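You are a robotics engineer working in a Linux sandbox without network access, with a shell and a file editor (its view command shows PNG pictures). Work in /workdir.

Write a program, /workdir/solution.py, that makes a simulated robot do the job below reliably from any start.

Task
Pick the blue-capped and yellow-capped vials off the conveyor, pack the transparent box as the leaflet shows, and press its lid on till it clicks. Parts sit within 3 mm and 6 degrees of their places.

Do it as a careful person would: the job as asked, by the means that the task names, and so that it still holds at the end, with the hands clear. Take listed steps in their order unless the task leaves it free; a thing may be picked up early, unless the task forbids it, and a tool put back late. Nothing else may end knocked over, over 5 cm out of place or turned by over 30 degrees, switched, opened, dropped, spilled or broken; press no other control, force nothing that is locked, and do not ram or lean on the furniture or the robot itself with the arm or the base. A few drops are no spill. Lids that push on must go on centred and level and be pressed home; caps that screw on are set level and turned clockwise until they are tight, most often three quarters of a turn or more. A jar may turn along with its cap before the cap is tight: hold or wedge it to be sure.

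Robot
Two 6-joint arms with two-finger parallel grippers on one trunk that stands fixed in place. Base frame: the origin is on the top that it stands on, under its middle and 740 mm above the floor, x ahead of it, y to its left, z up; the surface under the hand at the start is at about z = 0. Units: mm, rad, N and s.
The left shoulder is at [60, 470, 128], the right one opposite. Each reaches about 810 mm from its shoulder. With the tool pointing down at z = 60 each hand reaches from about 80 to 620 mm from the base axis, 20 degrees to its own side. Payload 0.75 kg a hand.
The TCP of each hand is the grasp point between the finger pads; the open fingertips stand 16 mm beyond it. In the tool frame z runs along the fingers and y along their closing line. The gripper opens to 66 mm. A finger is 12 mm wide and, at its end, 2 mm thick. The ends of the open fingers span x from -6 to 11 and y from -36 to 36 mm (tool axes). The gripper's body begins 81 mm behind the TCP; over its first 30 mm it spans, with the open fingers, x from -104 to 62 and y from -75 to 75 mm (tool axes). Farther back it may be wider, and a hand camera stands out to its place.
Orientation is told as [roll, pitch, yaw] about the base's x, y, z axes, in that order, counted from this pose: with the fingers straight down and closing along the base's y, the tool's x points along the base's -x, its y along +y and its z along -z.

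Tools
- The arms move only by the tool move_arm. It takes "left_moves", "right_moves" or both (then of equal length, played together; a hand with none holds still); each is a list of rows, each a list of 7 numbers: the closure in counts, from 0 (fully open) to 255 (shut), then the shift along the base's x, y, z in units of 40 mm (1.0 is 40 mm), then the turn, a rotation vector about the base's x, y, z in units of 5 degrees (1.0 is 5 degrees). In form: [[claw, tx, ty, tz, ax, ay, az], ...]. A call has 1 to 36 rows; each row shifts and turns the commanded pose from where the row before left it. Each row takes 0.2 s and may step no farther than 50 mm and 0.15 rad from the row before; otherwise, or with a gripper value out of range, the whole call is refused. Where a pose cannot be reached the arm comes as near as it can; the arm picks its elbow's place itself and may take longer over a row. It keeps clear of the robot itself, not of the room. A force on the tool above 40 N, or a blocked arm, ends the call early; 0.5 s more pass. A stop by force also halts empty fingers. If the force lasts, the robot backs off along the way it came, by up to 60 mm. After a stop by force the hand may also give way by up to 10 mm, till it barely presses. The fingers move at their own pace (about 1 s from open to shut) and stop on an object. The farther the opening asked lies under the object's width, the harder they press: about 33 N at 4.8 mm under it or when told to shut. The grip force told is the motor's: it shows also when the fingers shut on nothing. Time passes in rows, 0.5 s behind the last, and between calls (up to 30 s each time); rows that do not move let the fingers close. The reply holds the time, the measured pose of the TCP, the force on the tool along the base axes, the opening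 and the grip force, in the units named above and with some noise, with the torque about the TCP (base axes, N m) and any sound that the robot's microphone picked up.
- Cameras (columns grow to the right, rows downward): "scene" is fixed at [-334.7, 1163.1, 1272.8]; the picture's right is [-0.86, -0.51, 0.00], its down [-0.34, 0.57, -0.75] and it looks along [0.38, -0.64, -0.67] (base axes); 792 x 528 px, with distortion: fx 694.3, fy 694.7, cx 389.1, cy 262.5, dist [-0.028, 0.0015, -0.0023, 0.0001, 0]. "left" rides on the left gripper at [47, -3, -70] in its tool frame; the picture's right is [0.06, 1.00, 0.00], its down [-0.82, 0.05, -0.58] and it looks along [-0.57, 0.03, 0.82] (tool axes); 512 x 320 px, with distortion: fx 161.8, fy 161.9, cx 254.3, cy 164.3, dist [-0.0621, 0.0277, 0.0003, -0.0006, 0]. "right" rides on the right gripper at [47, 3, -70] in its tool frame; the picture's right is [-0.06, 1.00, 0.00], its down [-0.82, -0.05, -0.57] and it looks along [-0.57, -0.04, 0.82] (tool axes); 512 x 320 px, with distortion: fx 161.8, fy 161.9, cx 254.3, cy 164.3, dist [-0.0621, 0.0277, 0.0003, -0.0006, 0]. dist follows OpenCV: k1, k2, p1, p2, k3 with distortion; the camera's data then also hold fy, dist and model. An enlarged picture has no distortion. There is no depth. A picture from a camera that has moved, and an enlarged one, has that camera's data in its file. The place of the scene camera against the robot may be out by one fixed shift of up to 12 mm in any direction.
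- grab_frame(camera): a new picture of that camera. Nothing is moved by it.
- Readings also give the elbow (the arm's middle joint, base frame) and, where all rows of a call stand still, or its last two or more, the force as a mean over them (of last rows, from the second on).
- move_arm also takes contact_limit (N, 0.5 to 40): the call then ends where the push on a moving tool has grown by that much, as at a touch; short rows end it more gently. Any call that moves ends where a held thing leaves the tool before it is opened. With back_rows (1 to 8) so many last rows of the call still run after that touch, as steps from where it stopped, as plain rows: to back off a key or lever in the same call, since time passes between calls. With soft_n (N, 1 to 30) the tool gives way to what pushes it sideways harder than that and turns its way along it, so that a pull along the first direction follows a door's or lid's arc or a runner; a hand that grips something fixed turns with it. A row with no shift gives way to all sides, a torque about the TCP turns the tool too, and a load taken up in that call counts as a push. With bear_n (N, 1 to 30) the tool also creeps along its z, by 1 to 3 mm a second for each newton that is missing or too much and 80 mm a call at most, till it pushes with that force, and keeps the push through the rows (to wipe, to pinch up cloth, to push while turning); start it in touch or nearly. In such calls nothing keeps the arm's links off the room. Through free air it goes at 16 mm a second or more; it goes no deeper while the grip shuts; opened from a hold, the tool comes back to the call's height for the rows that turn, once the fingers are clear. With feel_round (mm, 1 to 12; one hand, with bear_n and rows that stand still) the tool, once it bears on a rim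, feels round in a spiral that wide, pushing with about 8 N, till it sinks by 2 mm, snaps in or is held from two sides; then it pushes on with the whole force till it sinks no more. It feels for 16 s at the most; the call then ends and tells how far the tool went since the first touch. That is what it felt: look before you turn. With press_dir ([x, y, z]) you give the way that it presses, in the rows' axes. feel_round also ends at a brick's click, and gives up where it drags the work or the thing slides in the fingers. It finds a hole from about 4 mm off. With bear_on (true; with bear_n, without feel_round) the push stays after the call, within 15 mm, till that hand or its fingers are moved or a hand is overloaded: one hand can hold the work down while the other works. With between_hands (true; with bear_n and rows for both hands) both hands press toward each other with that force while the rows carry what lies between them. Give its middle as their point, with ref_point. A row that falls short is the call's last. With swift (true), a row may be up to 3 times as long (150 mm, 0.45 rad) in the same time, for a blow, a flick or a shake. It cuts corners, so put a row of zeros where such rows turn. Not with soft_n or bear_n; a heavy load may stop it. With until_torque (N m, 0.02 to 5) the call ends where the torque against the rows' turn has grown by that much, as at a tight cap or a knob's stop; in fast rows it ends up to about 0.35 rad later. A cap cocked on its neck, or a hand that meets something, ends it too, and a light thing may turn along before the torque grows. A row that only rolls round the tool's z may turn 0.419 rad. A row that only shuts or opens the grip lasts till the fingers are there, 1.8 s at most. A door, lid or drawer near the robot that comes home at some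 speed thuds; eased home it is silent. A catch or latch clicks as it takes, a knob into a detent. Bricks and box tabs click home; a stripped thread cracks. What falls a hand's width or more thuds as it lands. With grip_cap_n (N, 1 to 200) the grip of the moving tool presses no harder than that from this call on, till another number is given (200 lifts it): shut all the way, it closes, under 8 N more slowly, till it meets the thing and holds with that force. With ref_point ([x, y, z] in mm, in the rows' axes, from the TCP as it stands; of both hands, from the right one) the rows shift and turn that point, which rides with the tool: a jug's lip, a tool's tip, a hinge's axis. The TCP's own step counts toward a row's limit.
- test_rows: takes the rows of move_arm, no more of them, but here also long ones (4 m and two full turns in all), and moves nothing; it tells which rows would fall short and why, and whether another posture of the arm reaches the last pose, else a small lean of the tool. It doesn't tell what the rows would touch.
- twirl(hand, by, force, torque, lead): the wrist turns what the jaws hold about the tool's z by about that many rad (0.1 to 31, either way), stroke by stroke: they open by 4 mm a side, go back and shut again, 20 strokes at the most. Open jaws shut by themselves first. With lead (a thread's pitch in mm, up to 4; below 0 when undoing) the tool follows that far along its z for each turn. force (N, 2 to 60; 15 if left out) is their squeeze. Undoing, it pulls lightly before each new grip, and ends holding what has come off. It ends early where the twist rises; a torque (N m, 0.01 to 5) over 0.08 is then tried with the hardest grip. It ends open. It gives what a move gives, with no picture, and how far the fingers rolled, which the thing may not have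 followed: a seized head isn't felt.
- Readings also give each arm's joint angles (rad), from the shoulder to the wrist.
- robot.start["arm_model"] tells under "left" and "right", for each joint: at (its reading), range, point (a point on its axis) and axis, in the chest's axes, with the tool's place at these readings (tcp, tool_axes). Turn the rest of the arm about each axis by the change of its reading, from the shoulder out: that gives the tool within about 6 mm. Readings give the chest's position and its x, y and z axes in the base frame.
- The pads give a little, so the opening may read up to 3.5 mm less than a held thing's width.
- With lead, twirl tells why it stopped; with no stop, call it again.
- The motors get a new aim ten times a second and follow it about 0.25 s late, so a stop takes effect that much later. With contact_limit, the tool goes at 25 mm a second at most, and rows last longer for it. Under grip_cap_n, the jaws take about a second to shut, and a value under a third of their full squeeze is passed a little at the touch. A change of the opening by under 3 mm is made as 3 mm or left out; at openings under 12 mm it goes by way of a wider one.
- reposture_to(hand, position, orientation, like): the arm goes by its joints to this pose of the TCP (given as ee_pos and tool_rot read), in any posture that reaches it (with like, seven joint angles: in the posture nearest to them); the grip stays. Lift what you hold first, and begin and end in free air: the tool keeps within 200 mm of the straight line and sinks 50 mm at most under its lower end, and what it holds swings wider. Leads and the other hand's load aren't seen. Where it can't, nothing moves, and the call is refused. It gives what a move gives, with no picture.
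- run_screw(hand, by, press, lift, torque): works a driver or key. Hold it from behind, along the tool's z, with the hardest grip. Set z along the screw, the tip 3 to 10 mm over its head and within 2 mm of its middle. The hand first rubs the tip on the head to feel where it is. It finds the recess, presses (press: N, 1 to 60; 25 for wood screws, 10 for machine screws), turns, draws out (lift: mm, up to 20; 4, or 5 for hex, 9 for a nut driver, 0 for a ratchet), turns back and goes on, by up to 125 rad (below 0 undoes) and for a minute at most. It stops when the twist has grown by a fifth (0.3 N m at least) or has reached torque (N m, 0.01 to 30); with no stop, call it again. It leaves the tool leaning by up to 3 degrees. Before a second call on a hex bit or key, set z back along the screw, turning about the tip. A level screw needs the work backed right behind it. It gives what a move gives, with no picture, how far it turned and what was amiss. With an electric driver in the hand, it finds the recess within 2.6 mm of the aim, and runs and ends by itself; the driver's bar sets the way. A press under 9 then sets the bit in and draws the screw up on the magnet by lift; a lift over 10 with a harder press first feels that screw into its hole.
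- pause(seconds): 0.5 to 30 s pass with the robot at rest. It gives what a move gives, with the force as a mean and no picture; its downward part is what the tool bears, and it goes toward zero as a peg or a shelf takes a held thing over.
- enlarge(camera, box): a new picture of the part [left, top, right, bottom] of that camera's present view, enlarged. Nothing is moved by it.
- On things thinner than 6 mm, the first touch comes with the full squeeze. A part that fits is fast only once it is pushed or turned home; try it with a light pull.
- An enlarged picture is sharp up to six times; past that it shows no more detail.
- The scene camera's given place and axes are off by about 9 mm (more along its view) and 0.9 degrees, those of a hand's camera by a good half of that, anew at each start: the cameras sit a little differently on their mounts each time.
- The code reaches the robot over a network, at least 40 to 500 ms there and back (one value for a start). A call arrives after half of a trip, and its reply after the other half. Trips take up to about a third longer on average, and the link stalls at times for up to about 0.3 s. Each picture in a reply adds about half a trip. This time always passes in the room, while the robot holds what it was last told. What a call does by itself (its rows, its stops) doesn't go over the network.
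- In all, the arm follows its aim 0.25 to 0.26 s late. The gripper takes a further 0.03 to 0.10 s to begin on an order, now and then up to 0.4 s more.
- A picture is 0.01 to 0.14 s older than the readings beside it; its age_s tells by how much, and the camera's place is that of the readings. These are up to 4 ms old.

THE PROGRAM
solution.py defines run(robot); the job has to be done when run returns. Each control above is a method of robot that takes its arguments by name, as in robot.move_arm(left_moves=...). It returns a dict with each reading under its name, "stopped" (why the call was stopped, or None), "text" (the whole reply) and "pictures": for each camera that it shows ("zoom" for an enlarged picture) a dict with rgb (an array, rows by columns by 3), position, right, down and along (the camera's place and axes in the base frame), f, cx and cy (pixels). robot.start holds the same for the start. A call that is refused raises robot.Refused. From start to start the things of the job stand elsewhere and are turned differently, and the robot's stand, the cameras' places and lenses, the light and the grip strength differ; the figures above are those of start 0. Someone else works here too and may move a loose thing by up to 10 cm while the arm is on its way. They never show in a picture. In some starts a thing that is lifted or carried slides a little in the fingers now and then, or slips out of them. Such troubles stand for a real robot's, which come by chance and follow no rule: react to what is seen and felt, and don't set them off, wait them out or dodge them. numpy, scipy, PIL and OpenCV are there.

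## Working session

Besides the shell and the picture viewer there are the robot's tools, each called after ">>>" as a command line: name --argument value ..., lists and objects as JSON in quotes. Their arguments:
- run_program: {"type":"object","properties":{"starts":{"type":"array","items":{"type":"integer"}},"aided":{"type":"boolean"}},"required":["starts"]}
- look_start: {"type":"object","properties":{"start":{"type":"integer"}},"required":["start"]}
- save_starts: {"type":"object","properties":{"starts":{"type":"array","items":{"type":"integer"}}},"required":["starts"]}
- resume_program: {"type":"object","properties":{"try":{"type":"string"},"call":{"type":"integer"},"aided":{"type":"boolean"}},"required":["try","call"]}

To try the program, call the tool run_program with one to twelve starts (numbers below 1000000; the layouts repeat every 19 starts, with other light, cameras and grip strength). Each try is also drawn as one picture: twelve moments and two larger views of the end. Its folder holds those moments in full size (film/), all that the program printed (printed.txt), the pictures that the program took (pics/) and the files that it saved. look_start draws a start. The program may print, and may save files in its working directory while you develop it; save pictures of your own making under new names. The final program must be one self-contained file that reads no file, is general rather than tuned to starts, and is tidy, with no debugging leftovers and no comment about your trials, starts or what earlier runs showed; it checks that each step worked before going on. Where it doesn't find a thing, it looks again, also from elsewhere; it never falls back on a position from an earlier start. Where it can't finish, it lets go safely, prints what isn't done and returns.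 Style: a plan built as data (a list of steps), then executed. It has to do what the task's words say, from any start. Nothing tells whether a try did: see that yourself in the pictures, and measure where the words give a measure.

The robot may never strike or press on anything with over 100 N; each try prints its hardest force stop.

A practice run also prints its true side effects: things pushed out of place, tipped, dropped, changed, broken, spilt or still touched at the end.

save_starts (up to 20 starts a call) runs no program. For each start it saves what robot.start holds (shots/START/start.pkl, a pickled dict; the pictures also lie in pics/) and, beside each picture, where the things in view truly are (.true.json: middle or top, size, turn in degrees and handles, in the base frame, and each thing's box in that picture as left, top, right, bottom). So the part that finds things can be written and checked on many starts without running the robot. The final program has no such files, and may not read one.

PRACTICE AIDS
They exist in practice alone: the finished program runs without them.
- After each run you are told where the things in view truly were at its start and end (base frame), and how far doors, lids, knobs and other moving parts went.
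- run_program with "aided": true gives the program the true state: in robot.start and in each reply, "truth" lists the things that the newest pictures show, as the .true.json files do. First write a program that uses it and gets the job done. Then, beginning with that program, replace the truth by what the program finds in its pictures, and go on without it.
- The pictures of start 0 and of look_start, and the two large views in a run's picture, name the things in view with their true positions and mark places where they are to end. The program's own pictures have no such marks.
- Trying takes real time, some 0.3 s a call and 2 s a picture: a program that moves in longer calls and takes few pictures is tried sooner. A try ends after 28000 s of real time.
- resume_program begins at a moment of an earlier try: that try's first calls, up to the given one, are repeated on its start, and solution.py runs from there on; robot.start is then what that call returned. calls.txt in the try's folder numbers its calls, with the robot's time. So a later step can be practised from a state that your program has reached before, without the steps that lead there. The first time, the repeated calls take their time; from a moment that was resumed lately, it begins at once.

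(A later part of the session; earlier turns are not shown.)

View /workdir/tmp/sc0.png

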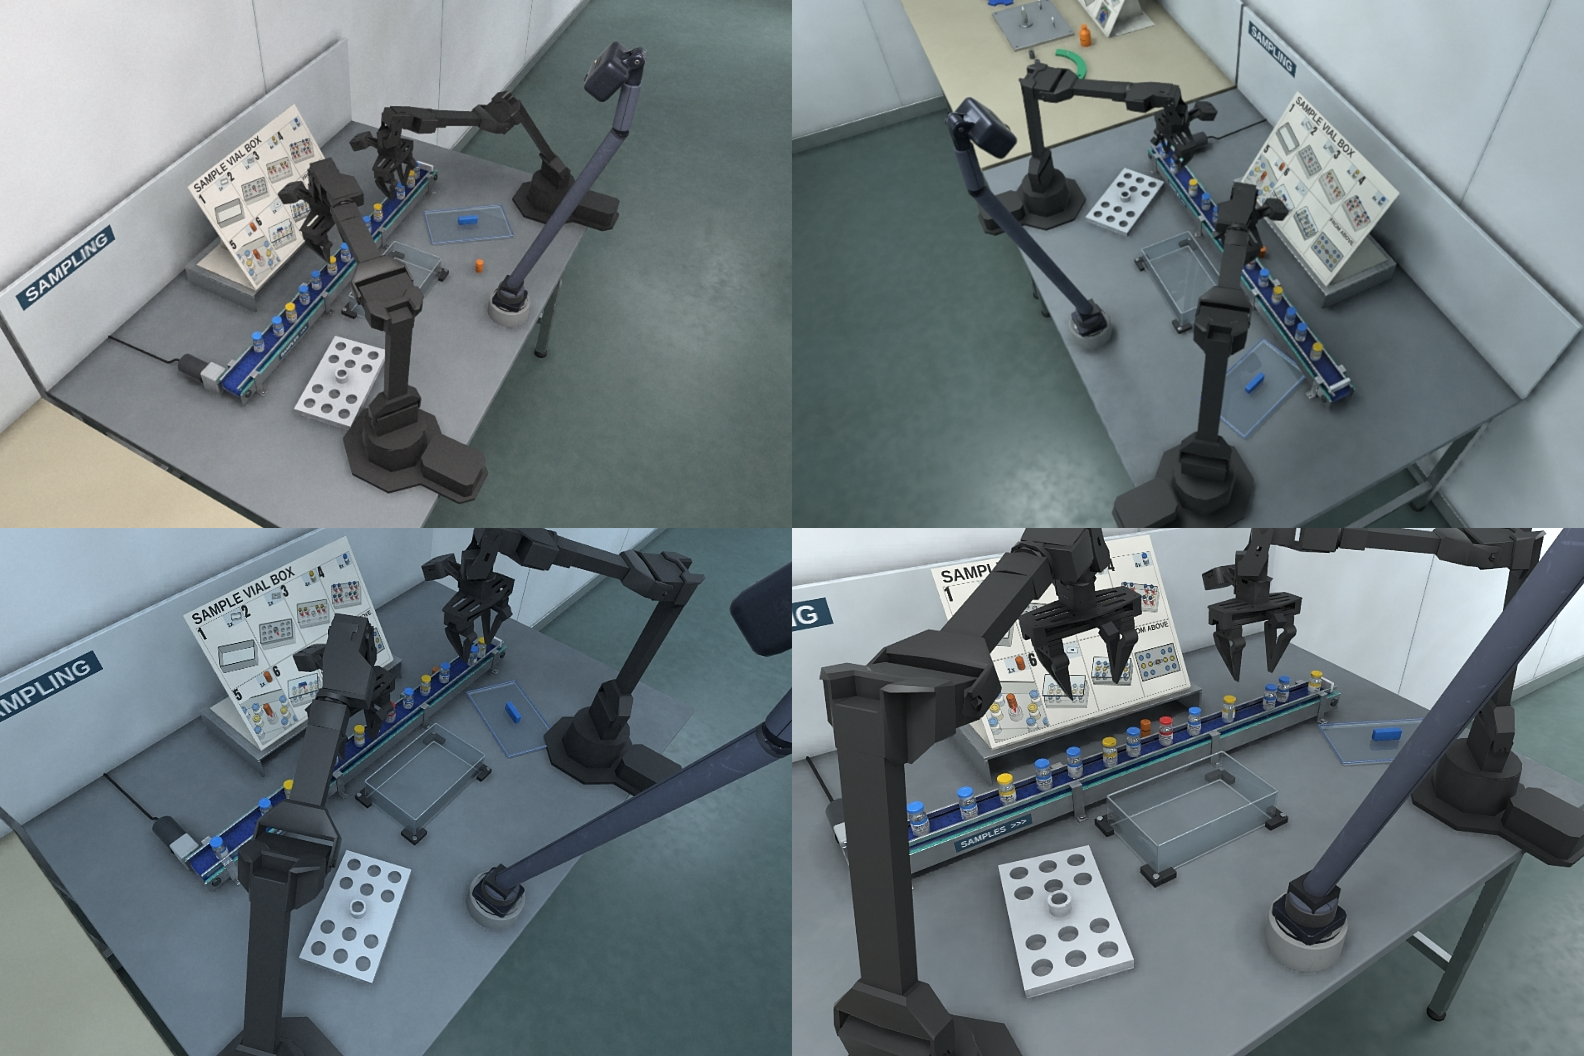

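View /workdir/tmp/sc4.png

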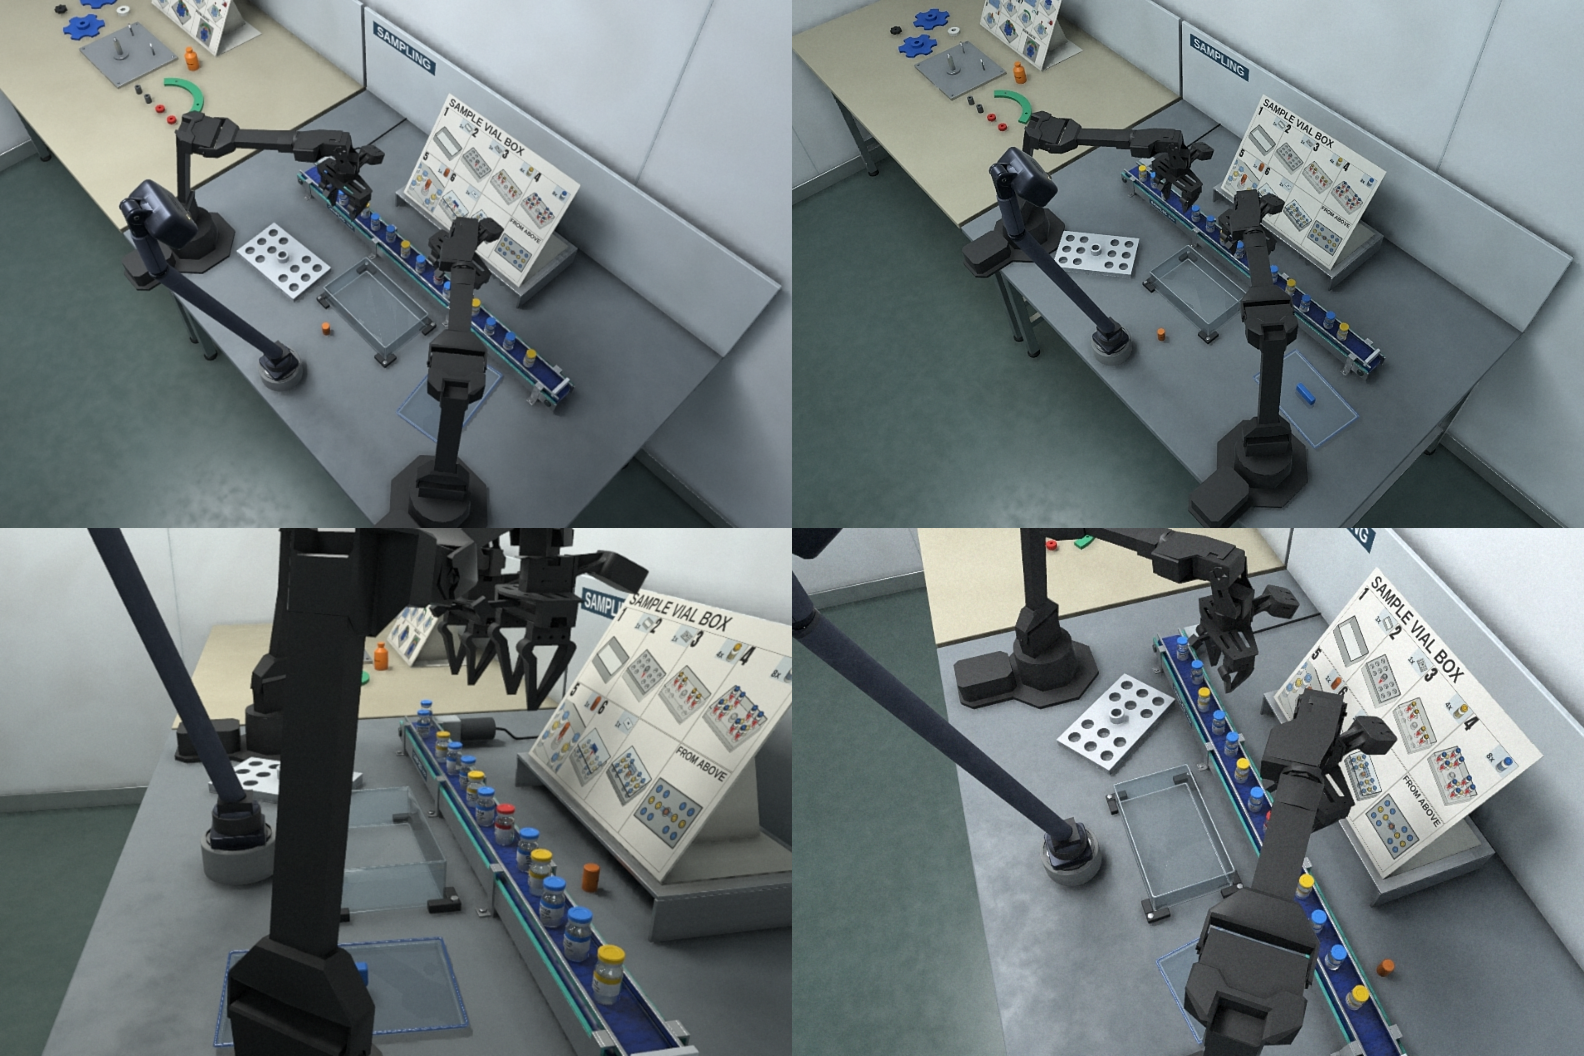

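View /workdir/tmp/sc8.png

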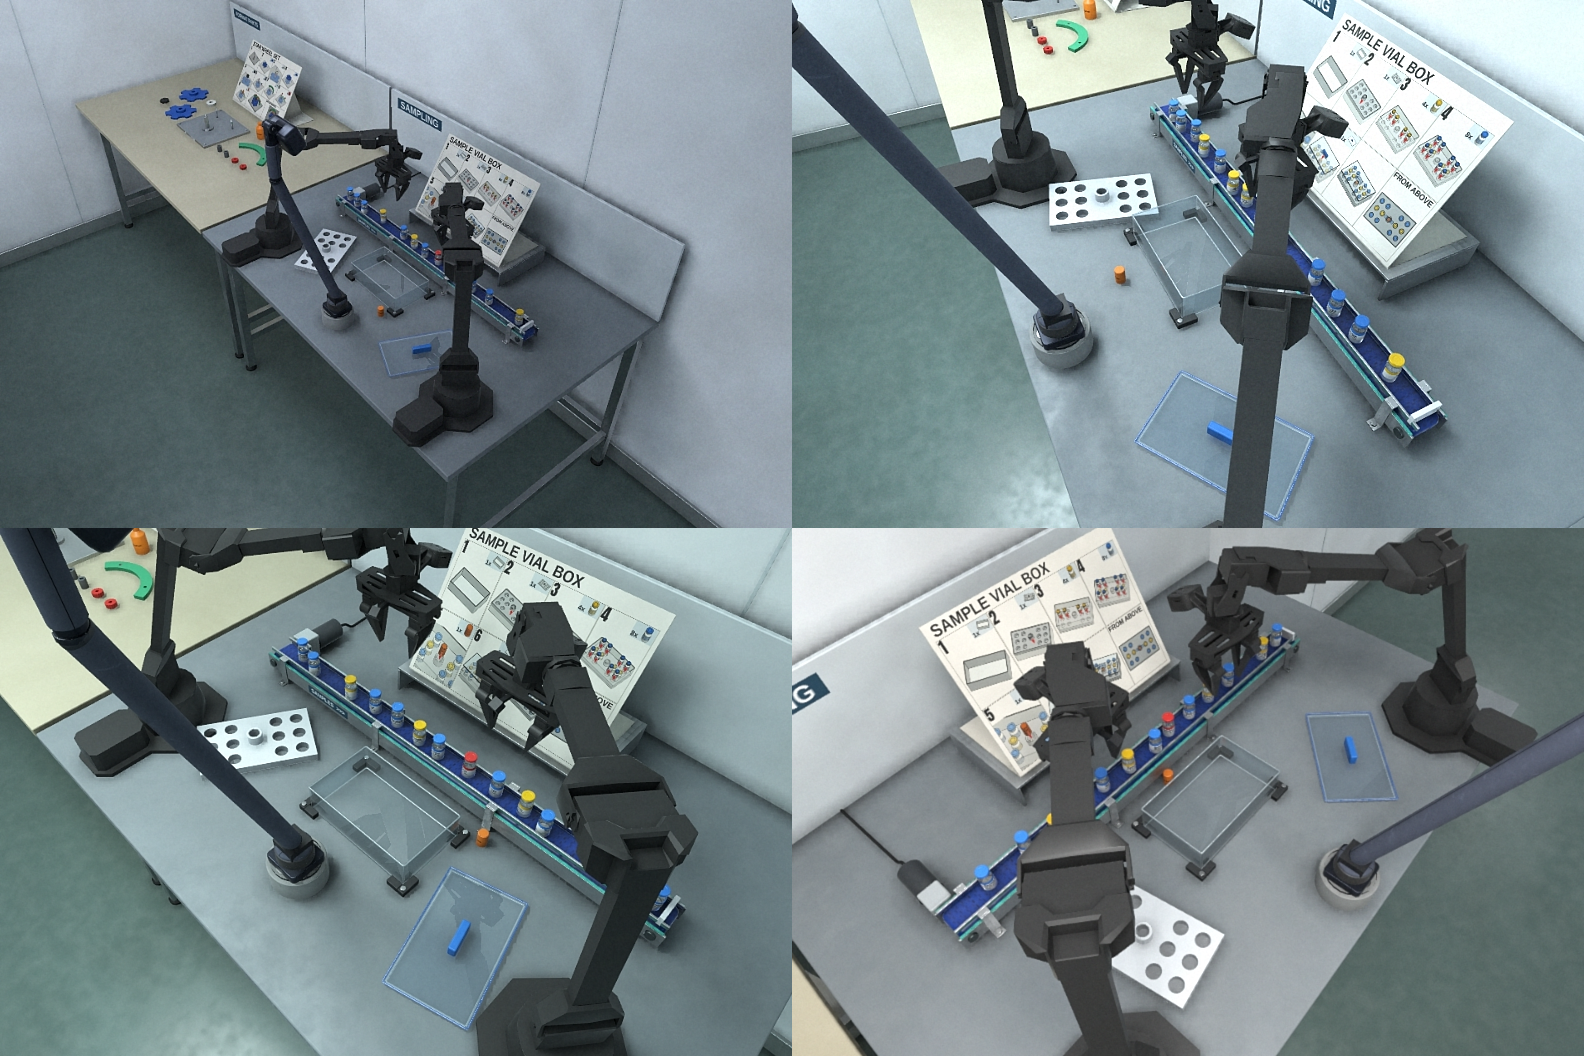

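View /workdir/tmp/sc12.png

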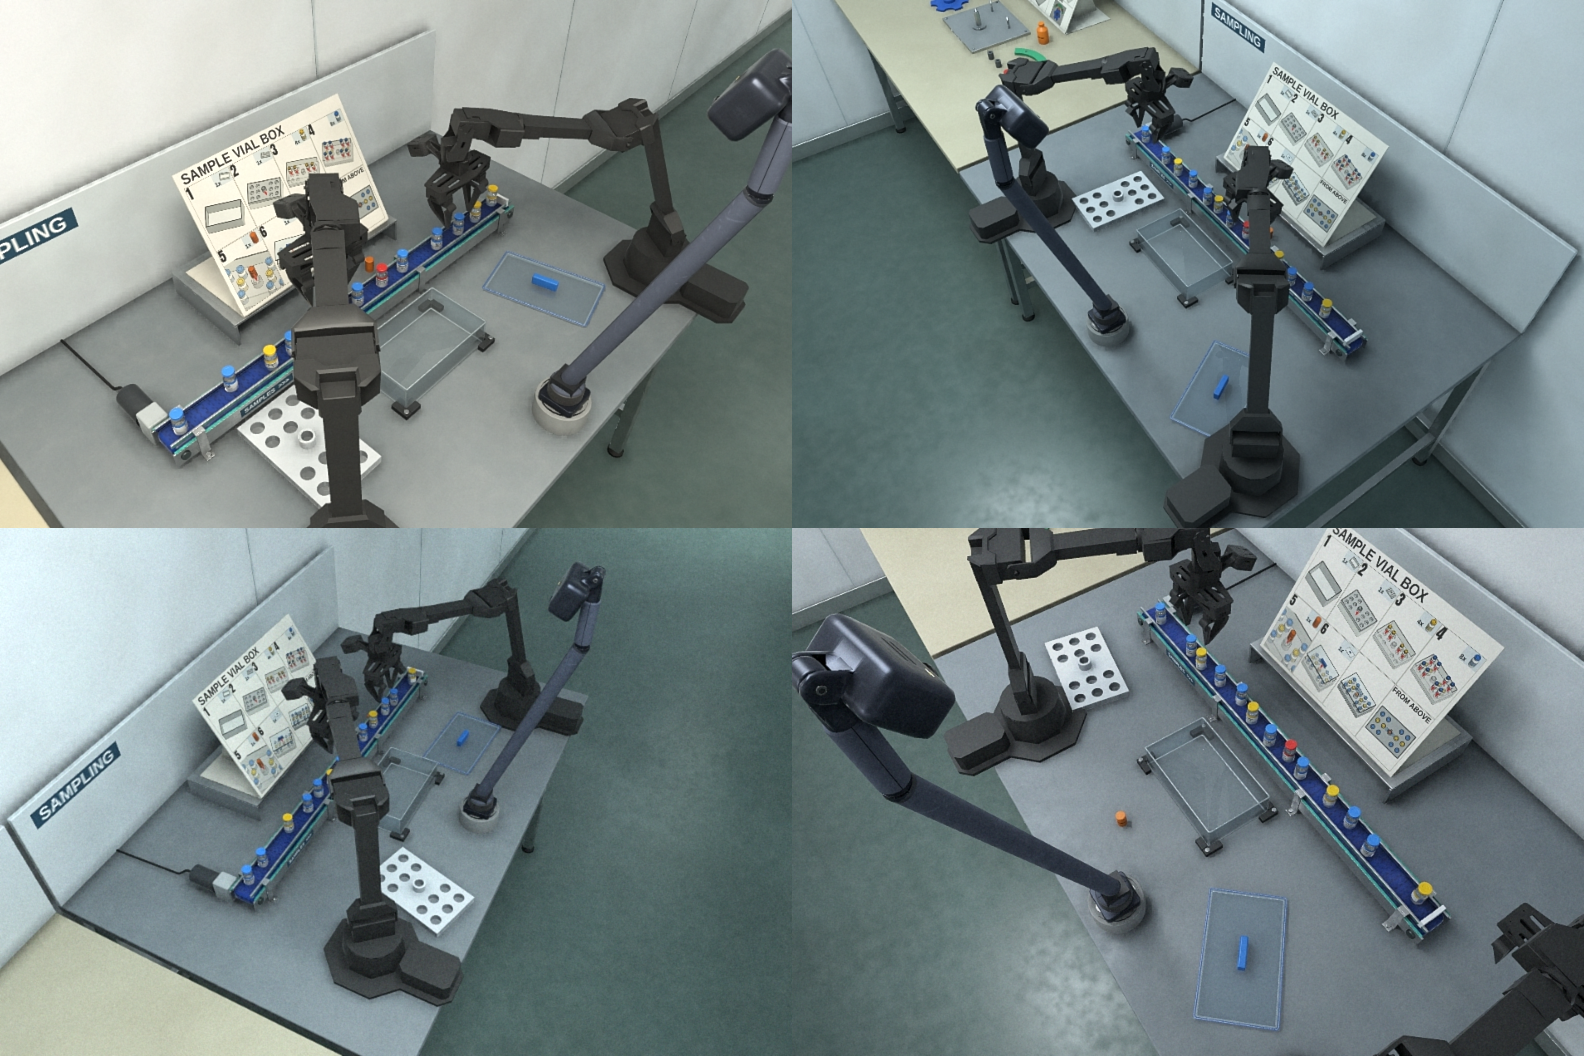

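View /workdir/tmp/sc16.png

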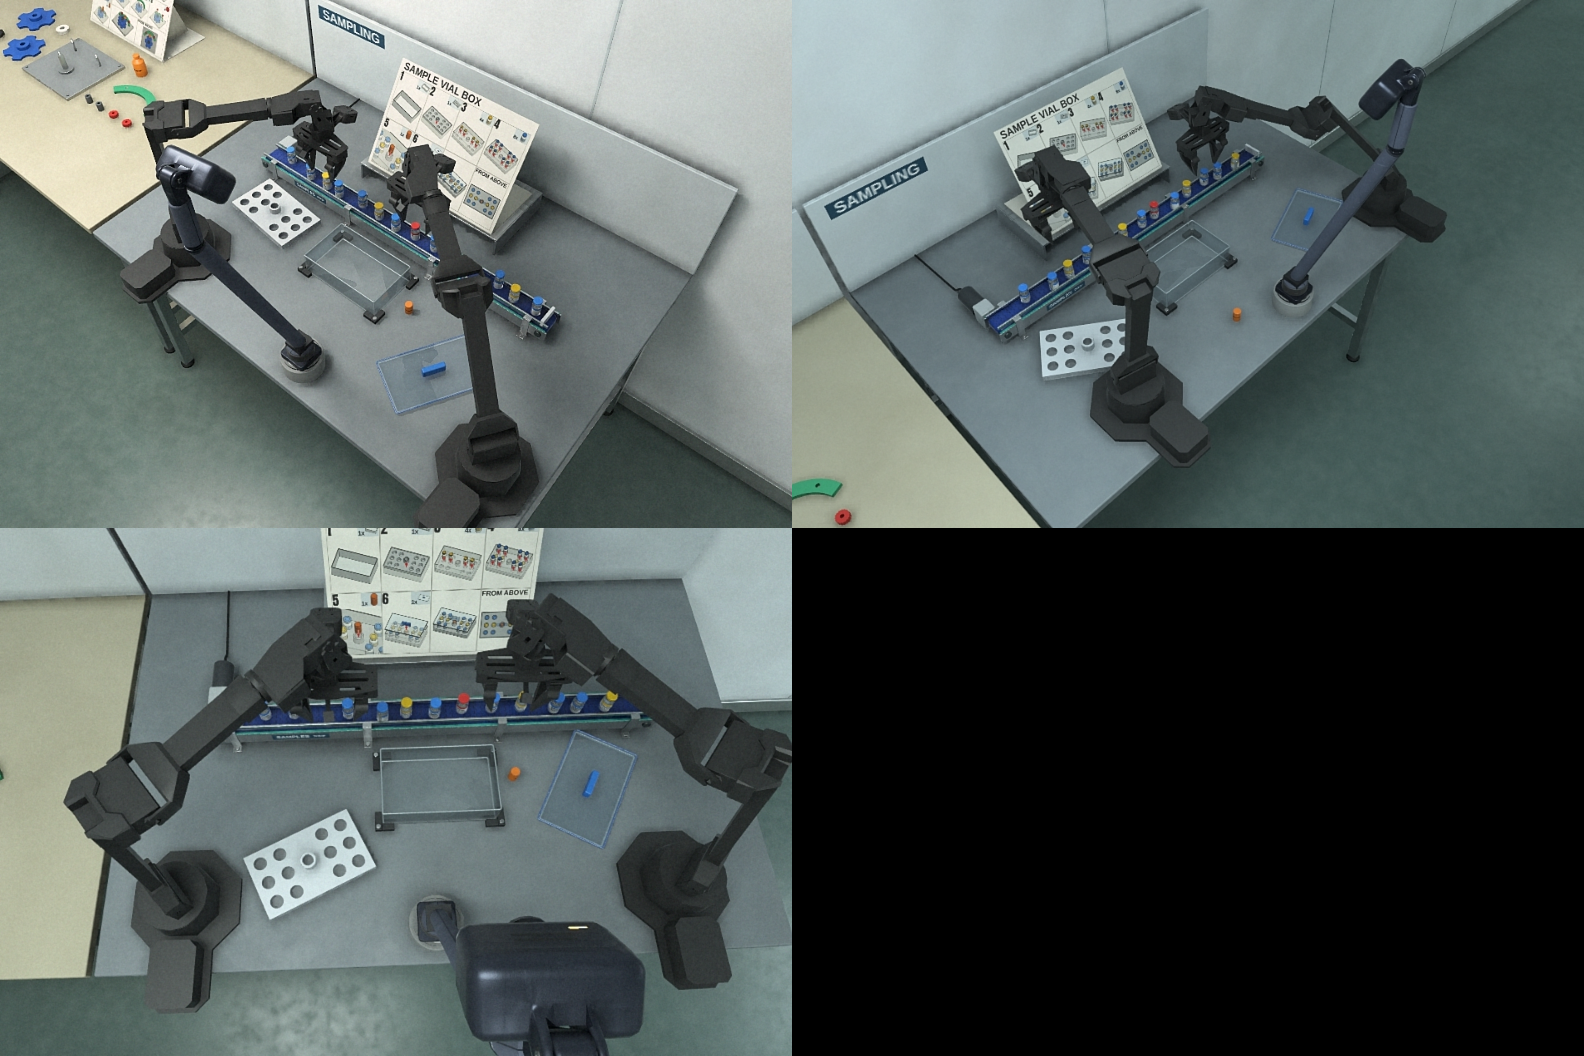

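```bash
cd /workdir; cat > solution.py <<'E'
import numpy as np, cv2, pickle, time
def run(robot):
    print(robot.start.keys())
    print(robot.start.get('truth'))
    r=robot.move_arm(left_moves=[[0,-0.3,0.6,0.1,0,0,0]]*10, right_moves=[[0,-0.3,-0.6,0.1,0,0,0]]*10)
    print(r['text']); print(r.keys()); print(r['pictures'].keys())
    r=robot.grab_frame(camera='scene')
    print(r['text']); print(r.keys())
    r=robot.enlarge(camera='scene',box=[300,0,560,150]); print(r['text'])
    z=r['pictures']['zoom']; print({k:(v if k!='rgb' else v.shape) for k,v in z.items()})
    r=robot.enlarge(camera='scene',box=[360,200,520,310]); print(r['text'])
    r=robot.enlarge(camera='scene',box=[230,270,390,400])
    r=robot.enlarge(camera='scene',box=[520,190,660,330])
    r=robot.pause(seconds=20); print(r['text'])
    r=robot.grab_frame(camera='scene')
    r=robot.enlarge(camera='left',box=[156,60,356,200]); print(r['text'])
    z=r['pictures']['zoom']; print({k:(v if k!='rgb' else v.shape) for k,v in z.items()})
    print(r.get('truth'))
E
```

```text
(no output)
```

>>> run_program --starts '[18]' --aided true

```text
start 18: the program ran to its end; ended at 27 s after 9 calls; force stops 0; side effects: none; picture: runs/003_start18/film.png
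truly, at the start (base frame, mm): vial insert middle [127.0, 235.0, 19.0], turned -65.0 degrees; blue-capped sample vial middle [435.0, 325.0, 74.0], turned -102.0 degrees; blue-capped sample vial middle [436.0, 265.0, 74.0], turned -87.0 degrees; yellow-capped solvent vial middle [421.0, 383.0, 74.0], turned -111.0 degrees; blue-capped sample vial middle [432.0, 152.0, 74.0], turned -117.0 degrees; blue-capped sample vial middle [421.0, 82.0, 74.0], turned 57.0 degrees; yellow-capped solvent vial middle [429.0, 33.0, 74.0], turned -91.0 degrees; blue-capped sample vial middle [426.0, -26.0, 74.0], turned -84.0 degrees; blue-capped sample vial middle [434.0, -146.0, 74.0], turned -117.0 degrees; yellow-capped solvent vial middle [434.0, -207.0, 74.0], turned -138.0 degrees; blue-capped sample vial middle [428.0, -278.0, 74.0], turned -89.0 degrees; blue-capped sample vial middle [427.0, -325.0, 74.0], turned -108.0 degrees; yellow-capped solvent vial middle [428.0, -387.0, 74.0], turned -125.0 degrees; desiccant canister middle [297.0, -186.0, 16.0], turned 4.0 degrees; transparent lid middle [267.0, -340.0, 16.0], turned 151.0 degrees; red-capped sample vial middle [434.0, -84.0, 74.0], turned -134.0 degrees
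truly, at the end (base frame, mm): vial insert middle [127.0, 235.0, 19.0], turned -65.0 degrees; blue-capped sample vial middle [435.0, 325.0, 74.0], turned -102.0 degrees; blue-capped sample vial middle [436.0, 265.0, 74.0], turned -87.0 degrees; yellow-capped solvent vial middle [421.0, 383.0, 74.0], turned -111.0 degrees; blue-capped sample vial middle [432.0, 152.0, 74.0], turned -117.0 degrees; blue-capped sample vial middle [421.0, 82.0, 74.0], turned 57.0 degrees; yellow-capped solvent vial middle [429.0, 33.0, 74.0], turned -91.0 degrees; blue-capped sample vial middle [426.0, -26.0, 74.0], turned -84.0 degrees; blue-capped sample vial middle [434.0, -146.0, 74.0], turned -117.0 degrees; yellow-capped solvent vial middle [434.0, -207.0, 74.0], turned -138.0 degrees; blue-capped sample vial middle [428.0, -278.0, 74.0], turned -89.0 degrees; blue-capped sample vial middle [427.0, -325.0, 74.0], turned -108.0 degrees; yellow-capped solvent vial middle [428.0, -387.0, 74.0], turned -125.0 degrees; desiccant canister middle [297.0, -186.0, 16.0], turned 4.0 degrees; transparent lid middle [267.0, -340.0, 16.0], turned 151.0 degrees; red-capped sample vial middle [434.0, -84.0, 74.0], turned -134.0 degrees
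57  ,  0.0338, -0.8209]), 'f': 358.3, 'cx': 251.6, 'cy': 239.1, 'age_s': 0.021, 'rgb': (320, 512, 3)}
[{'name': 'vial insert', 'centre': [127.0, 235.0, 19.0], 'size': [223.0, 133.0, 38.0], 'yaw': -65.0, 'tilt': 0, 'foot_top_z': [0.0, 38.0]}, {'name': 'blue-capped sample vial', 'centre': [435.0, 325.0, 74.0], 'size': [24.0, 24.0, 48.0], 'yaw': -102.0, 'tilt': 0, 'foot_top_z': [50.0, 98.0]}, {'name': 'blue-capped sample vial', 'centre': [436.0, 265.0, 74.0], 'size': [24.0, 24.0, 48.0], 'yaw': -87.0, 'tilt': 0, 'foot_top_z': [50.0, 98.0]}, {'name': 'yellow-capped solvent vial', 'centre': [421.0, 383.0, 74.0], 'size': [24.0, 24.0, 48.0], 'yaw': -111.0, 'tilt': 0, 'foot_top_z': [50.0, 98.0]}, {'name': 'blue-capped sample vial', 'centre': [432.0, 152.0, 74.0], 'size': [24.0, 24.0, 48.0], 'yaw': -117.0, 'tilt': 0, 'foot_top_z': [50.0, 98.0]}, {'name': 'blue-capped sample vial', 'centre': [421.0, 82.0, 74.0], 'size': [24.0, 24.0, 48.0], 'yaw': 57.0, 'tilt': 0, 'foot_top_z': [50.0, 98.0]}, {'name': 'yellow-capped solvent vial', 'centre': [429.0, 33.0, 74.0], 'size': [24.0, 24.0, 48.0], 'yaw': -91.0, 'tilt': 0, 'foot_top_z': [50.0, 98.0]}, {'name': 'blue-capped sample vial', 'centre': [426.0, -26.0, 74.0], 'size': [24.0, 24.0, 48.0], 'yaw': -84.0, 'tilt': 0, 'foot_top_z': [50.0, 98.0]}, {'name': 'blue-capped sample vial', 'centre': [434.0, -146.0, 74.0], 'size': [24.0, 24.0, 48.0], 'yaw': -117.0, 'tilt': 0, 'foot_top_z': [50.0, 98.0]}, {'name': 'yellow-capped solvent vial', 'centre': [434.0, -207.0, 74.0], 'size': [24.0, 24.0, 48.0], 'yaw': -138.0, 'tilt': 0, 'foot_top_z': [50.0, 98.0]}, {'name': 'blue-capped sample vial', 'centre': [428.0, -278.0, 74.0], 'size': [24.0, 24.0, 48.0], 'yaw': -89.0, 'tilt': 0, 'foot_top_z': [50.0, 98.0]}, {'name': 'blue-capped sample vial', 'centre':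 [427.0, -325.0, 74.0], 'size': [24.0, 24.0, 48.0], 'yaw': -108.0, 'tilt': 0, 'foot_top_z': [50.0, 98.0]}, {'name': 'yellow-capped solvent vial', 'centre': [428.0, -387.0, 74.0], 'size': [24.0, 24.0, 48.0], 'yaw': -125.0, 'tilt': 0, 'foot_top_z': [50.0, 98.0]}, {'name': 'desiccant canister', 'centre': [297.0, -186.0, 16.0], 'size': [19.0, 19.0, 32.0], 'yaw': 4.0, 'tilt': 0, 'foot_top_z': [0.0, 32.0]}, {'name': 'transparent lid', 'centre': [267.0, -340.0, 16.0], 'size': [232.0, 142.0, 31.0], 'yaw': 151.0, 'tilt': 0, 'foot_top_z': [0.0, 31.0]}, {'name': 'red-capped sample vial', 'centre': [434.0, -84.0, 74.0], 'size': [24.0, 24.0, 48.0], 'yaw': -134.0, 'tilt': 0, 'foot_top_z': [50.0, 98.0]}]
```

```bash
cd /workdir; ls -R runs/003_start18; cat runs/003_start18/calls.txt; cut -c1-400 runs/003_start18/printed.txt
```

```text
runs/003_start18:
calls.txt
film
film.png
pics
printed.txt
solution.py

runs/003_start18/film:
00_0s.png
01_0s.png
02_3s.png
03_3s.png
04_3s.png
05_26s.png
06_26s.png
07_26s.png
08_26s.png
09_26s.png
10_27s.png
11_27s.png

runs/003_start18/pics:
000_left.json
000_left.png
000_right.json
000_right.png
000_scene.json
000_scene.png
002_scene.json
002_scene.png
003_zoom.json
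003_zoom.png
004_zoom.json
004_zoom.png
005_zoom.json
005_zoom.png
006_zoom.json
006_zoom.png
009_scene.json
009_scene.png
010_zoom.json
010_zoom.png
1 2.7 s move_arm
2 3.1 s grab_frame
3 3.5 s enlarge
4 3.9 s enlarge
5 4.4 s enlarge
6 4.8 s enlarge
7 25.7 s pause
8 26.0 s grab_frame
9 26.5 s enlarge
dict_keys(['stopped', 'text', 'time', 'left_ee_pos', 'left_tool_rot', 'left_ft_force', 'left_ft_torque', 'left_gripper_width', 'left_grip_force', 'left_joint angles', 'left_elbow', 'right_ee_pos', 'right_tool_rot', 'right_ft_force', 'right_ft_torque', 'right_gripper_width', 'right_grip_force', 'right_joint angles', 'right_elbow', 'chest position', 'chest axes', 'truth', 'pictures', 'arm_model'])
[{'name': 'vial insert', 'centre': [127.0, 235.0, 19.0], 'size': [223.0, 133.0, 38.0], 'yaw': -65.0, 'tilt': 0, 'foot_top_z': [0.0, 38.0]}, {'name': 'blue-capped sample vial', 'centre': [435.0, 325.0, 74.0], 'size': [24.0, 24.0, 48.0], 'yaw': -102.0, 'tilt': 0, 'foot_top_z': [50.0, 98.0]}, {'name': 'blue-capped sample vial', 'centre': [436.0, 265.0, 74.0], 'size': [24.0, 24.0, 48.0], 'yaw': -87.0,
time: 2.7
left_ee_pos: [193.7, 407.0, 311.1]
left_tool_rot: [-0.002, 0.0, -0.004]
left_ft_force: [4.4, -2.8, 5.8]
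left_ft_torque: [-0.1, -0.22, 0.02]
left_gripper_width: 66.0
left_grip_force: 0.1
left_joint angles: [0.44, -0.644, 0.0, 1.85, 0.002, 1.936, 0.436]
left_elbow: [-60.1, 525.8, 404.1]
right_ee_pos: [211.8, -367.1, 293.1]
right_tool_rot: [-0.002, 0.0, 0.002]
right_ft_force: [4.6, 4.7, 5.5]
right_ft_torque: [0.11, -0.25, -0.01]
right_gripper_width: 66.0
right_grip_force: 0.2
right_joint angles: [0.595, -0.55, 0.0, 1.857, 0.0, 1.836, 0.593]
right_elbow: [-27.8, -528.9, 415.0]
left joints allow a turn about the tool's z of: [3.491, -2.618]
right joints allow a turn about the tool's z of: [2.443, -3.491]
chest position: [0.1, -0.1, 128.0]
chest axes: [[1.0, 0.0, 0.0], [0.0, 1.0, 0.0], [0.0, 0.0, 1.0]]
dict_keys(['stopped', 'text', 'time', 'left_ee_pos', 'left_tool_rot', 'left_ft_force', 'left_ft_torque', 'left_gripper_width', 'left_grip_force', 'left_joint angles', 'left_elbow', 'right_ee_pos', 'right_tool_rot', 'right_ft_force', 'right_ft_torque', 'right_gripper_width', 'right_grip_force', 'right_joint angles', 'right_elbow', "left joints allow a turn about the tool's z of", "right joints allo
dict_keys([])
taken
dict_keys(['stopped', 'text', 'taken', 'truth', 'pictures'])
3.03 times; it has an f, cx and cy of its own
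{'position': array([-128.4,   91.1, 1034.2]), 'right': array([-0.0412, -0.9992,  0.    ]), 'down': array([-0.9309,  0.0384, -0.3632]), 'along': array([ 0.3629, -0.015 , -0.9317]), 'f': 1596.2, 'cx': 271.0, 'cy': 831.0, 'age_s': 0.038, 'rgb': (524, 792, 3)}
4.76 times; it has an f, cx and cy of its own
time: 25.7
left_ee_pos: [191.5, 409.3, 309.4]
left_tool_rot: [0.0, 0.006, 0.0]
left_ft_force: [2.4, -1.2, 0.9]
left_mean force: [2.98, -2.08, 2.31]
left_ft_torque: [-0.02, -0.04, -0.04]
left_gripper_width: 66.0
left_grip_force: 0.0
left_joint angles: [0.429, -0.651, 0.0, 1.859, 0.002, 1.939, 0.429]
left_elbow: [-62.0, 525.9, 402.9]
right_ee_pos: [209.5, -369.8, 292.1]
right_tool_rot: [-0.004, 0.005, -0.002]
right_ft_force: [1.8, 2.1, 0.8]
right_mean force: [2.9, 2.82, 1.88]
right_ft_torque: [0.02, -0.07, -0.03]
right_gripper_width: 66.0
right_grip_force: 0.1
right_joint angles: [0.59, -0.559, 0.0, 1.866, 0.0, 1.841, 0.592]
right_elbow: [-29.8, -530.0, 414.1]
chest position: [0.1, -0.1, 128.0]
chest axes: [[1.0, 0.0, 0.0], [0.0, 1.0, 0.0], [0.0, 0.0, 1.0]]
2.21 times; it has an f, cx and cy of its own
{'position': array([145.1, 407.3, 380.3]), 'right': array([-5.860e-02,  9.983e-01,  4.000e-04]), 'down': array([0.8196, 0.0479, 0.5709]), 'along': array([ 0.57  ,  0.0338, -0.8209]), 'f': 358.3, 'cx': 251.6, 'cy': 239.1, 'age_s': 0.021, 'rgb': (320, 512, 3)}
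[{'name': 'vial insert', 'centre': [127.0, 235.0, 19.0], 'size': [223.0, 133.0, 38.0], 'yaw': -65.0, 'tilt': 0, 'foot_top_z': [0.0, 38.0]}, {'name': 'blue-capped sample vial', 'centre': [435.0, 325.0, 74.0], 'size': [24.0, 24.0, 48.0], 'yaw': -102.0, 'tilt': 0, 'foot_top_z': [50.0, 98.0]}, {'name': 'blue-capped sample vial', 'centre': [436.0, 265.0, 74.0], 'size': [24.0, 24.0, 48.0], 'yaw': -87.0,
```

View /workdir/runs/003_start18/pics/003_zoom.png

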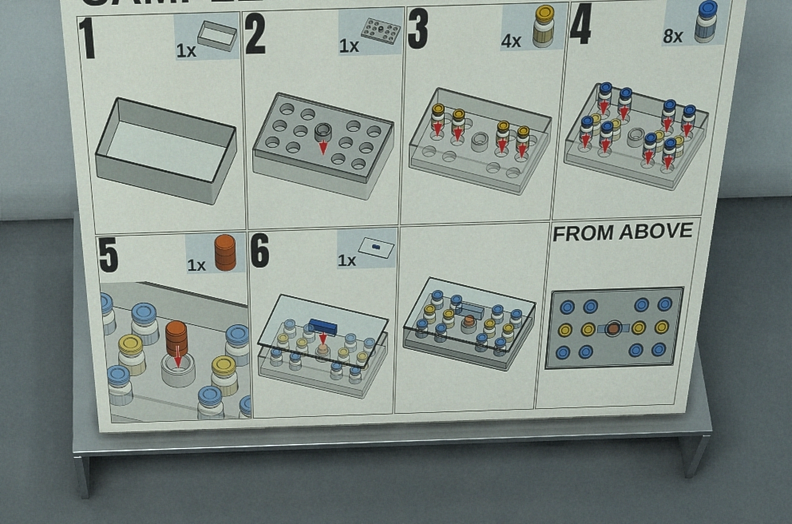

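View /workdir/runs/003_start18/pics/004_zoom.png

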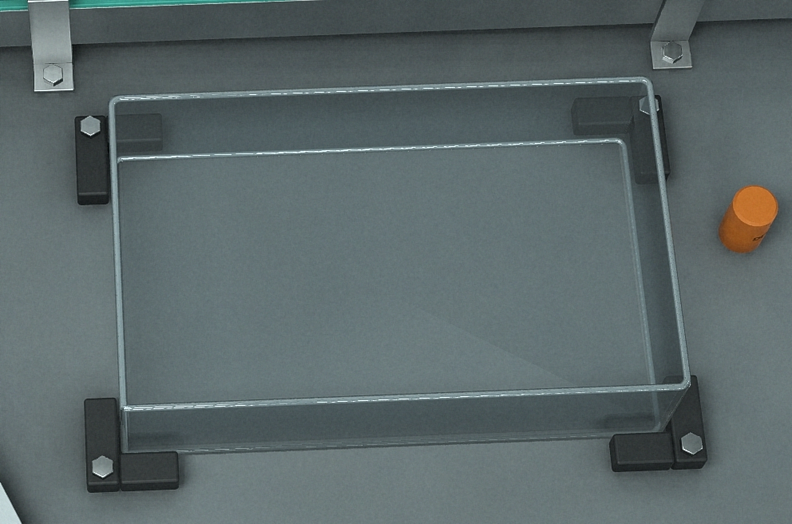

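View /workdir/runs/003_start18/film.png

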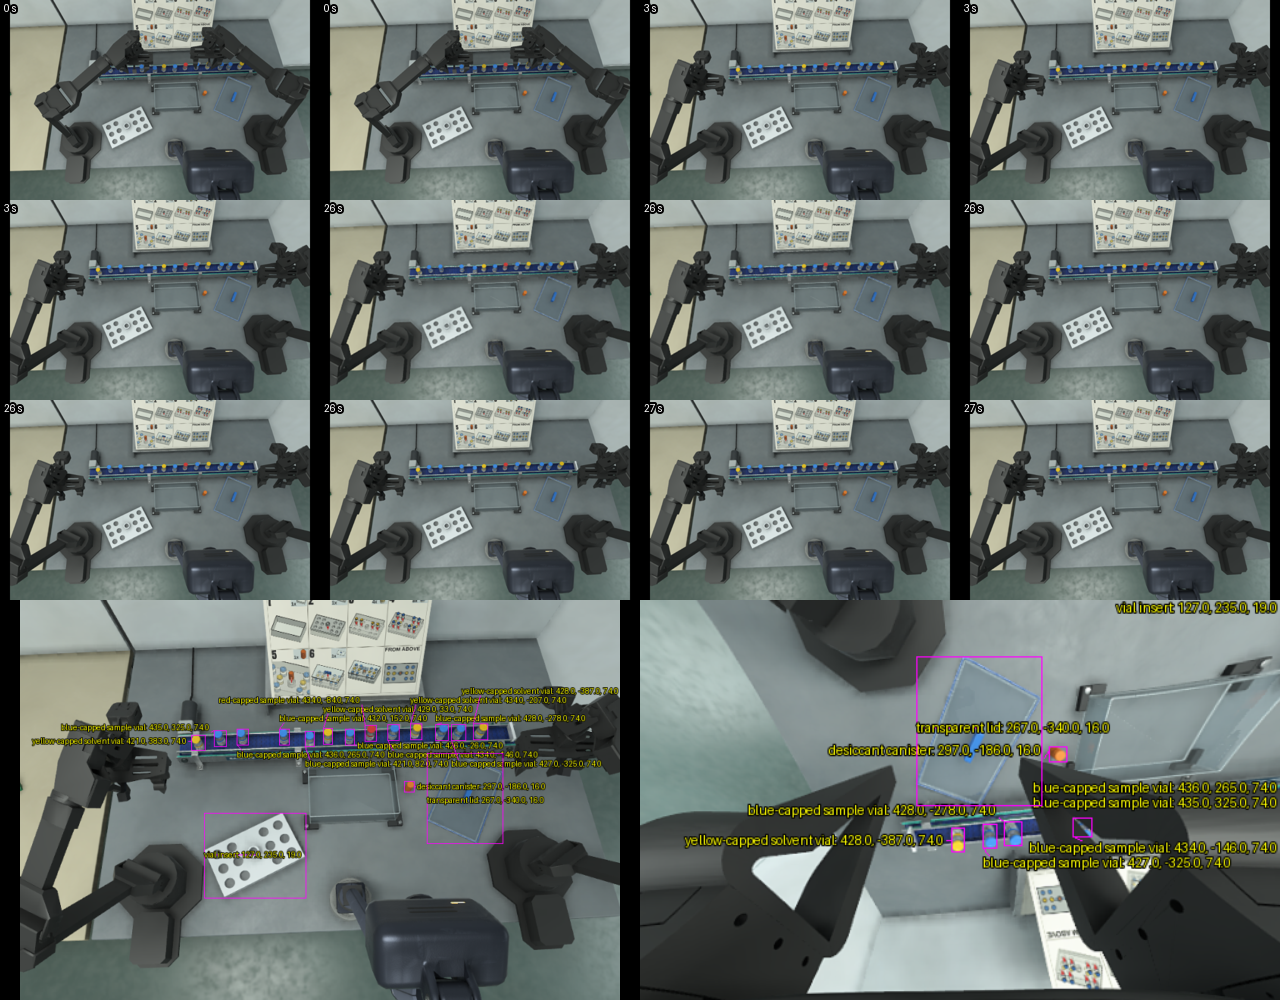

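```bash
cd /workdir; cat > explib.py <<'E'
import numpy as np, cv2, pickle, time
from scipy.spatial.transform import Rotation as Rot
R0=np.diag([-1.,1,-1])
def rpy2R(a): return Rot.from_euler('xyz',a).as_matrix()@R0
def yawR(deg,pitch=0,roll=0): return Rot.from_euler('z',deg,degrees=True).as_matrix()@Rot.from_euler('xy',[roll,pitch],degrees=True).as_matrix()@R0
LOG=[]
class Arm:
    def __init__(s,robot,h):
        s.r=robot; s.h=h; s.upd(robot.start); s.cp=s.p.copy(); s.cR=s.R.copy(); s.g=0
    def upd(s,r):
        s.last=r; s.p=np.array(r[s.h+'_ee_pos']); s.R=rpy2R(r[s.h+'_tool_rot']); s.f=np.array(r[s.h+'_ft_force']); s.q=np.array(r[s.h+'_joint angles']); s.w=r[s.h+'_gripper_width']
    def go(s,p=None,R=None,g=None,step=30,still=0,say=True,**kw):
        p=s.cp if p is None else np.array(p,float); R=s.cR if R is None else R
        if g is not None: s.g=g
        d=p-s.cp; rv=Rot.from_matrix(R@s.cR.T).as_rotvec()
        n=max(1,int(np.ceil(max(np.linalg.norm(d)/step,np.linalg.norm(rv)/0.12))))
        rows=[[s.g,*(d/n/40),*(np.degrees(rv)/n/5)]]*n+[[s.g,0,0,0,0,0,0]]*still
        for i in range(0,len(rows),36):
            r=s.r.move_arm(**{s.h+'_moves':[list(map(float,x)) for x in rows[i:i+36]]},**kw)
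            if r['stopped']: break
        s.cp=p; s.cR=R; s.upd(r)
        if say: s.say()
        if r['stopped']: print('STOP',r['stopped'])
        return r
    def say(s):
        print(s.h,'t',s.last['time'],'cmd',s.cp.round(1),'err',(s.p-s.cp).round(1),'rot',np.degrees(Rot.from_matrix(s.R@s.cR.T).as_rotvec()).round(2),'F',s.f,'w',s.w)
    def wait(s,t):
        s.upd(s.r.pause(seconds=t)); s.say()
    def pic(s,tag,box=None,cam=None):
        cam=cam or s.h
        r=s.r.grab_frame(camera=cam) if box is None else s.r.enlarge(camera=cam,box=box)
        p=r['pictures'][cam if box is None else 'zoom']
        LOG.append(dict(tag=tag,cam=cam,pic=p,read={k:v for k,v in s.last.items() if k not in('pictures','text')},truth=r.get('truth'),cp=s.cp.copy(),cR=s.cR.copy()))
        return r
def save(): pickle.dump(LOG,open('log.pkl','wb'))
def thing(robot,name): return [t for t in robot.start['truth'] if name in t['name']]
E
cat > mk.sh <<'E'
#!/bin/bash
cat explib.py $1 > solution.py
E
chmod +x mk.sh
cat > e1.py <<'E'
def run(robot):
    L=Arm(robot,'left'); R=Arm(robot,'right')
    L.go(still=3); L.go(still=3); L.wait(3)
    R.go([250,-400,250],yawR(0))
    ins=np.array(thing(robot,'insert')[0]['centre'])
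    L.go([ins[0]+30,ins[1],200],yawR(0)); L.wait(0.5); L.wait(1); L.wait(2); L.wait(4); L.wait(8)
    for d in ([1,0,0],[1,0,0],[1,0,0],[1,0,0],[-1,0,0],[-1,0,0],[-1,0,0],[-1,0,0],[0,1,0],[0,1,0],[0,1,0],[0,-1,0],[0,-1,0],[0,-1,0],[0,0,1],[0,0,1],[0,0,1],[0,0,-1],[0,0,-1],[0,0,-1]):
        L.go(L.cp+d,still=3)
    L.pic('ins')
    for z in (150,100,70):
        L.go([ins[0],ins[1],z],yawR(25),still=5)
        L.pic('ins'); L.pic('insz',[96,0,416,200])
    L.go([ins[0],ins[1],200]); L.go([280,10,200],yawR(0),still=5)
    L.pic('box'); L.pic('boxz',[96,0,416,200])
    L.go([280,10,120],yawR(0),still=5)
    L.pic('box'); L.pic('boxz',[96,0,416,200])
    L.go([280,10,160],yawR(0),still=5)
    L.go([429,33,160],yawR(0),still=5)
    L.pic('vial'); L.pic('vialz',[176,60,336,160])
    L.go([429,33,130],yawR(0),still=5)
    L.pic('vial'); L.pic('vialz',[176,80,336,180])
    L.go([350,200,200],yawR(0),g=255,still=5)
    L.pic('shut'); L.pic('shutz',[176,110,336,210])
    L.go(g=150,still=5)
    L.pic('half'); L.pic('halfz',[176,110,336,210])
    R.go([267,-340,150],yawR(0),still=5)
    R.pic('lid'); R.pic('lidz',[96,0,416,200])
    R.go([267,-340,80],yawR(-29),still=5)
    R.pic('lid'); R.pic('lidz',[96,0,416,200])
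    save()
E
./mk.sh e1.py
```

```text
(no output)
```

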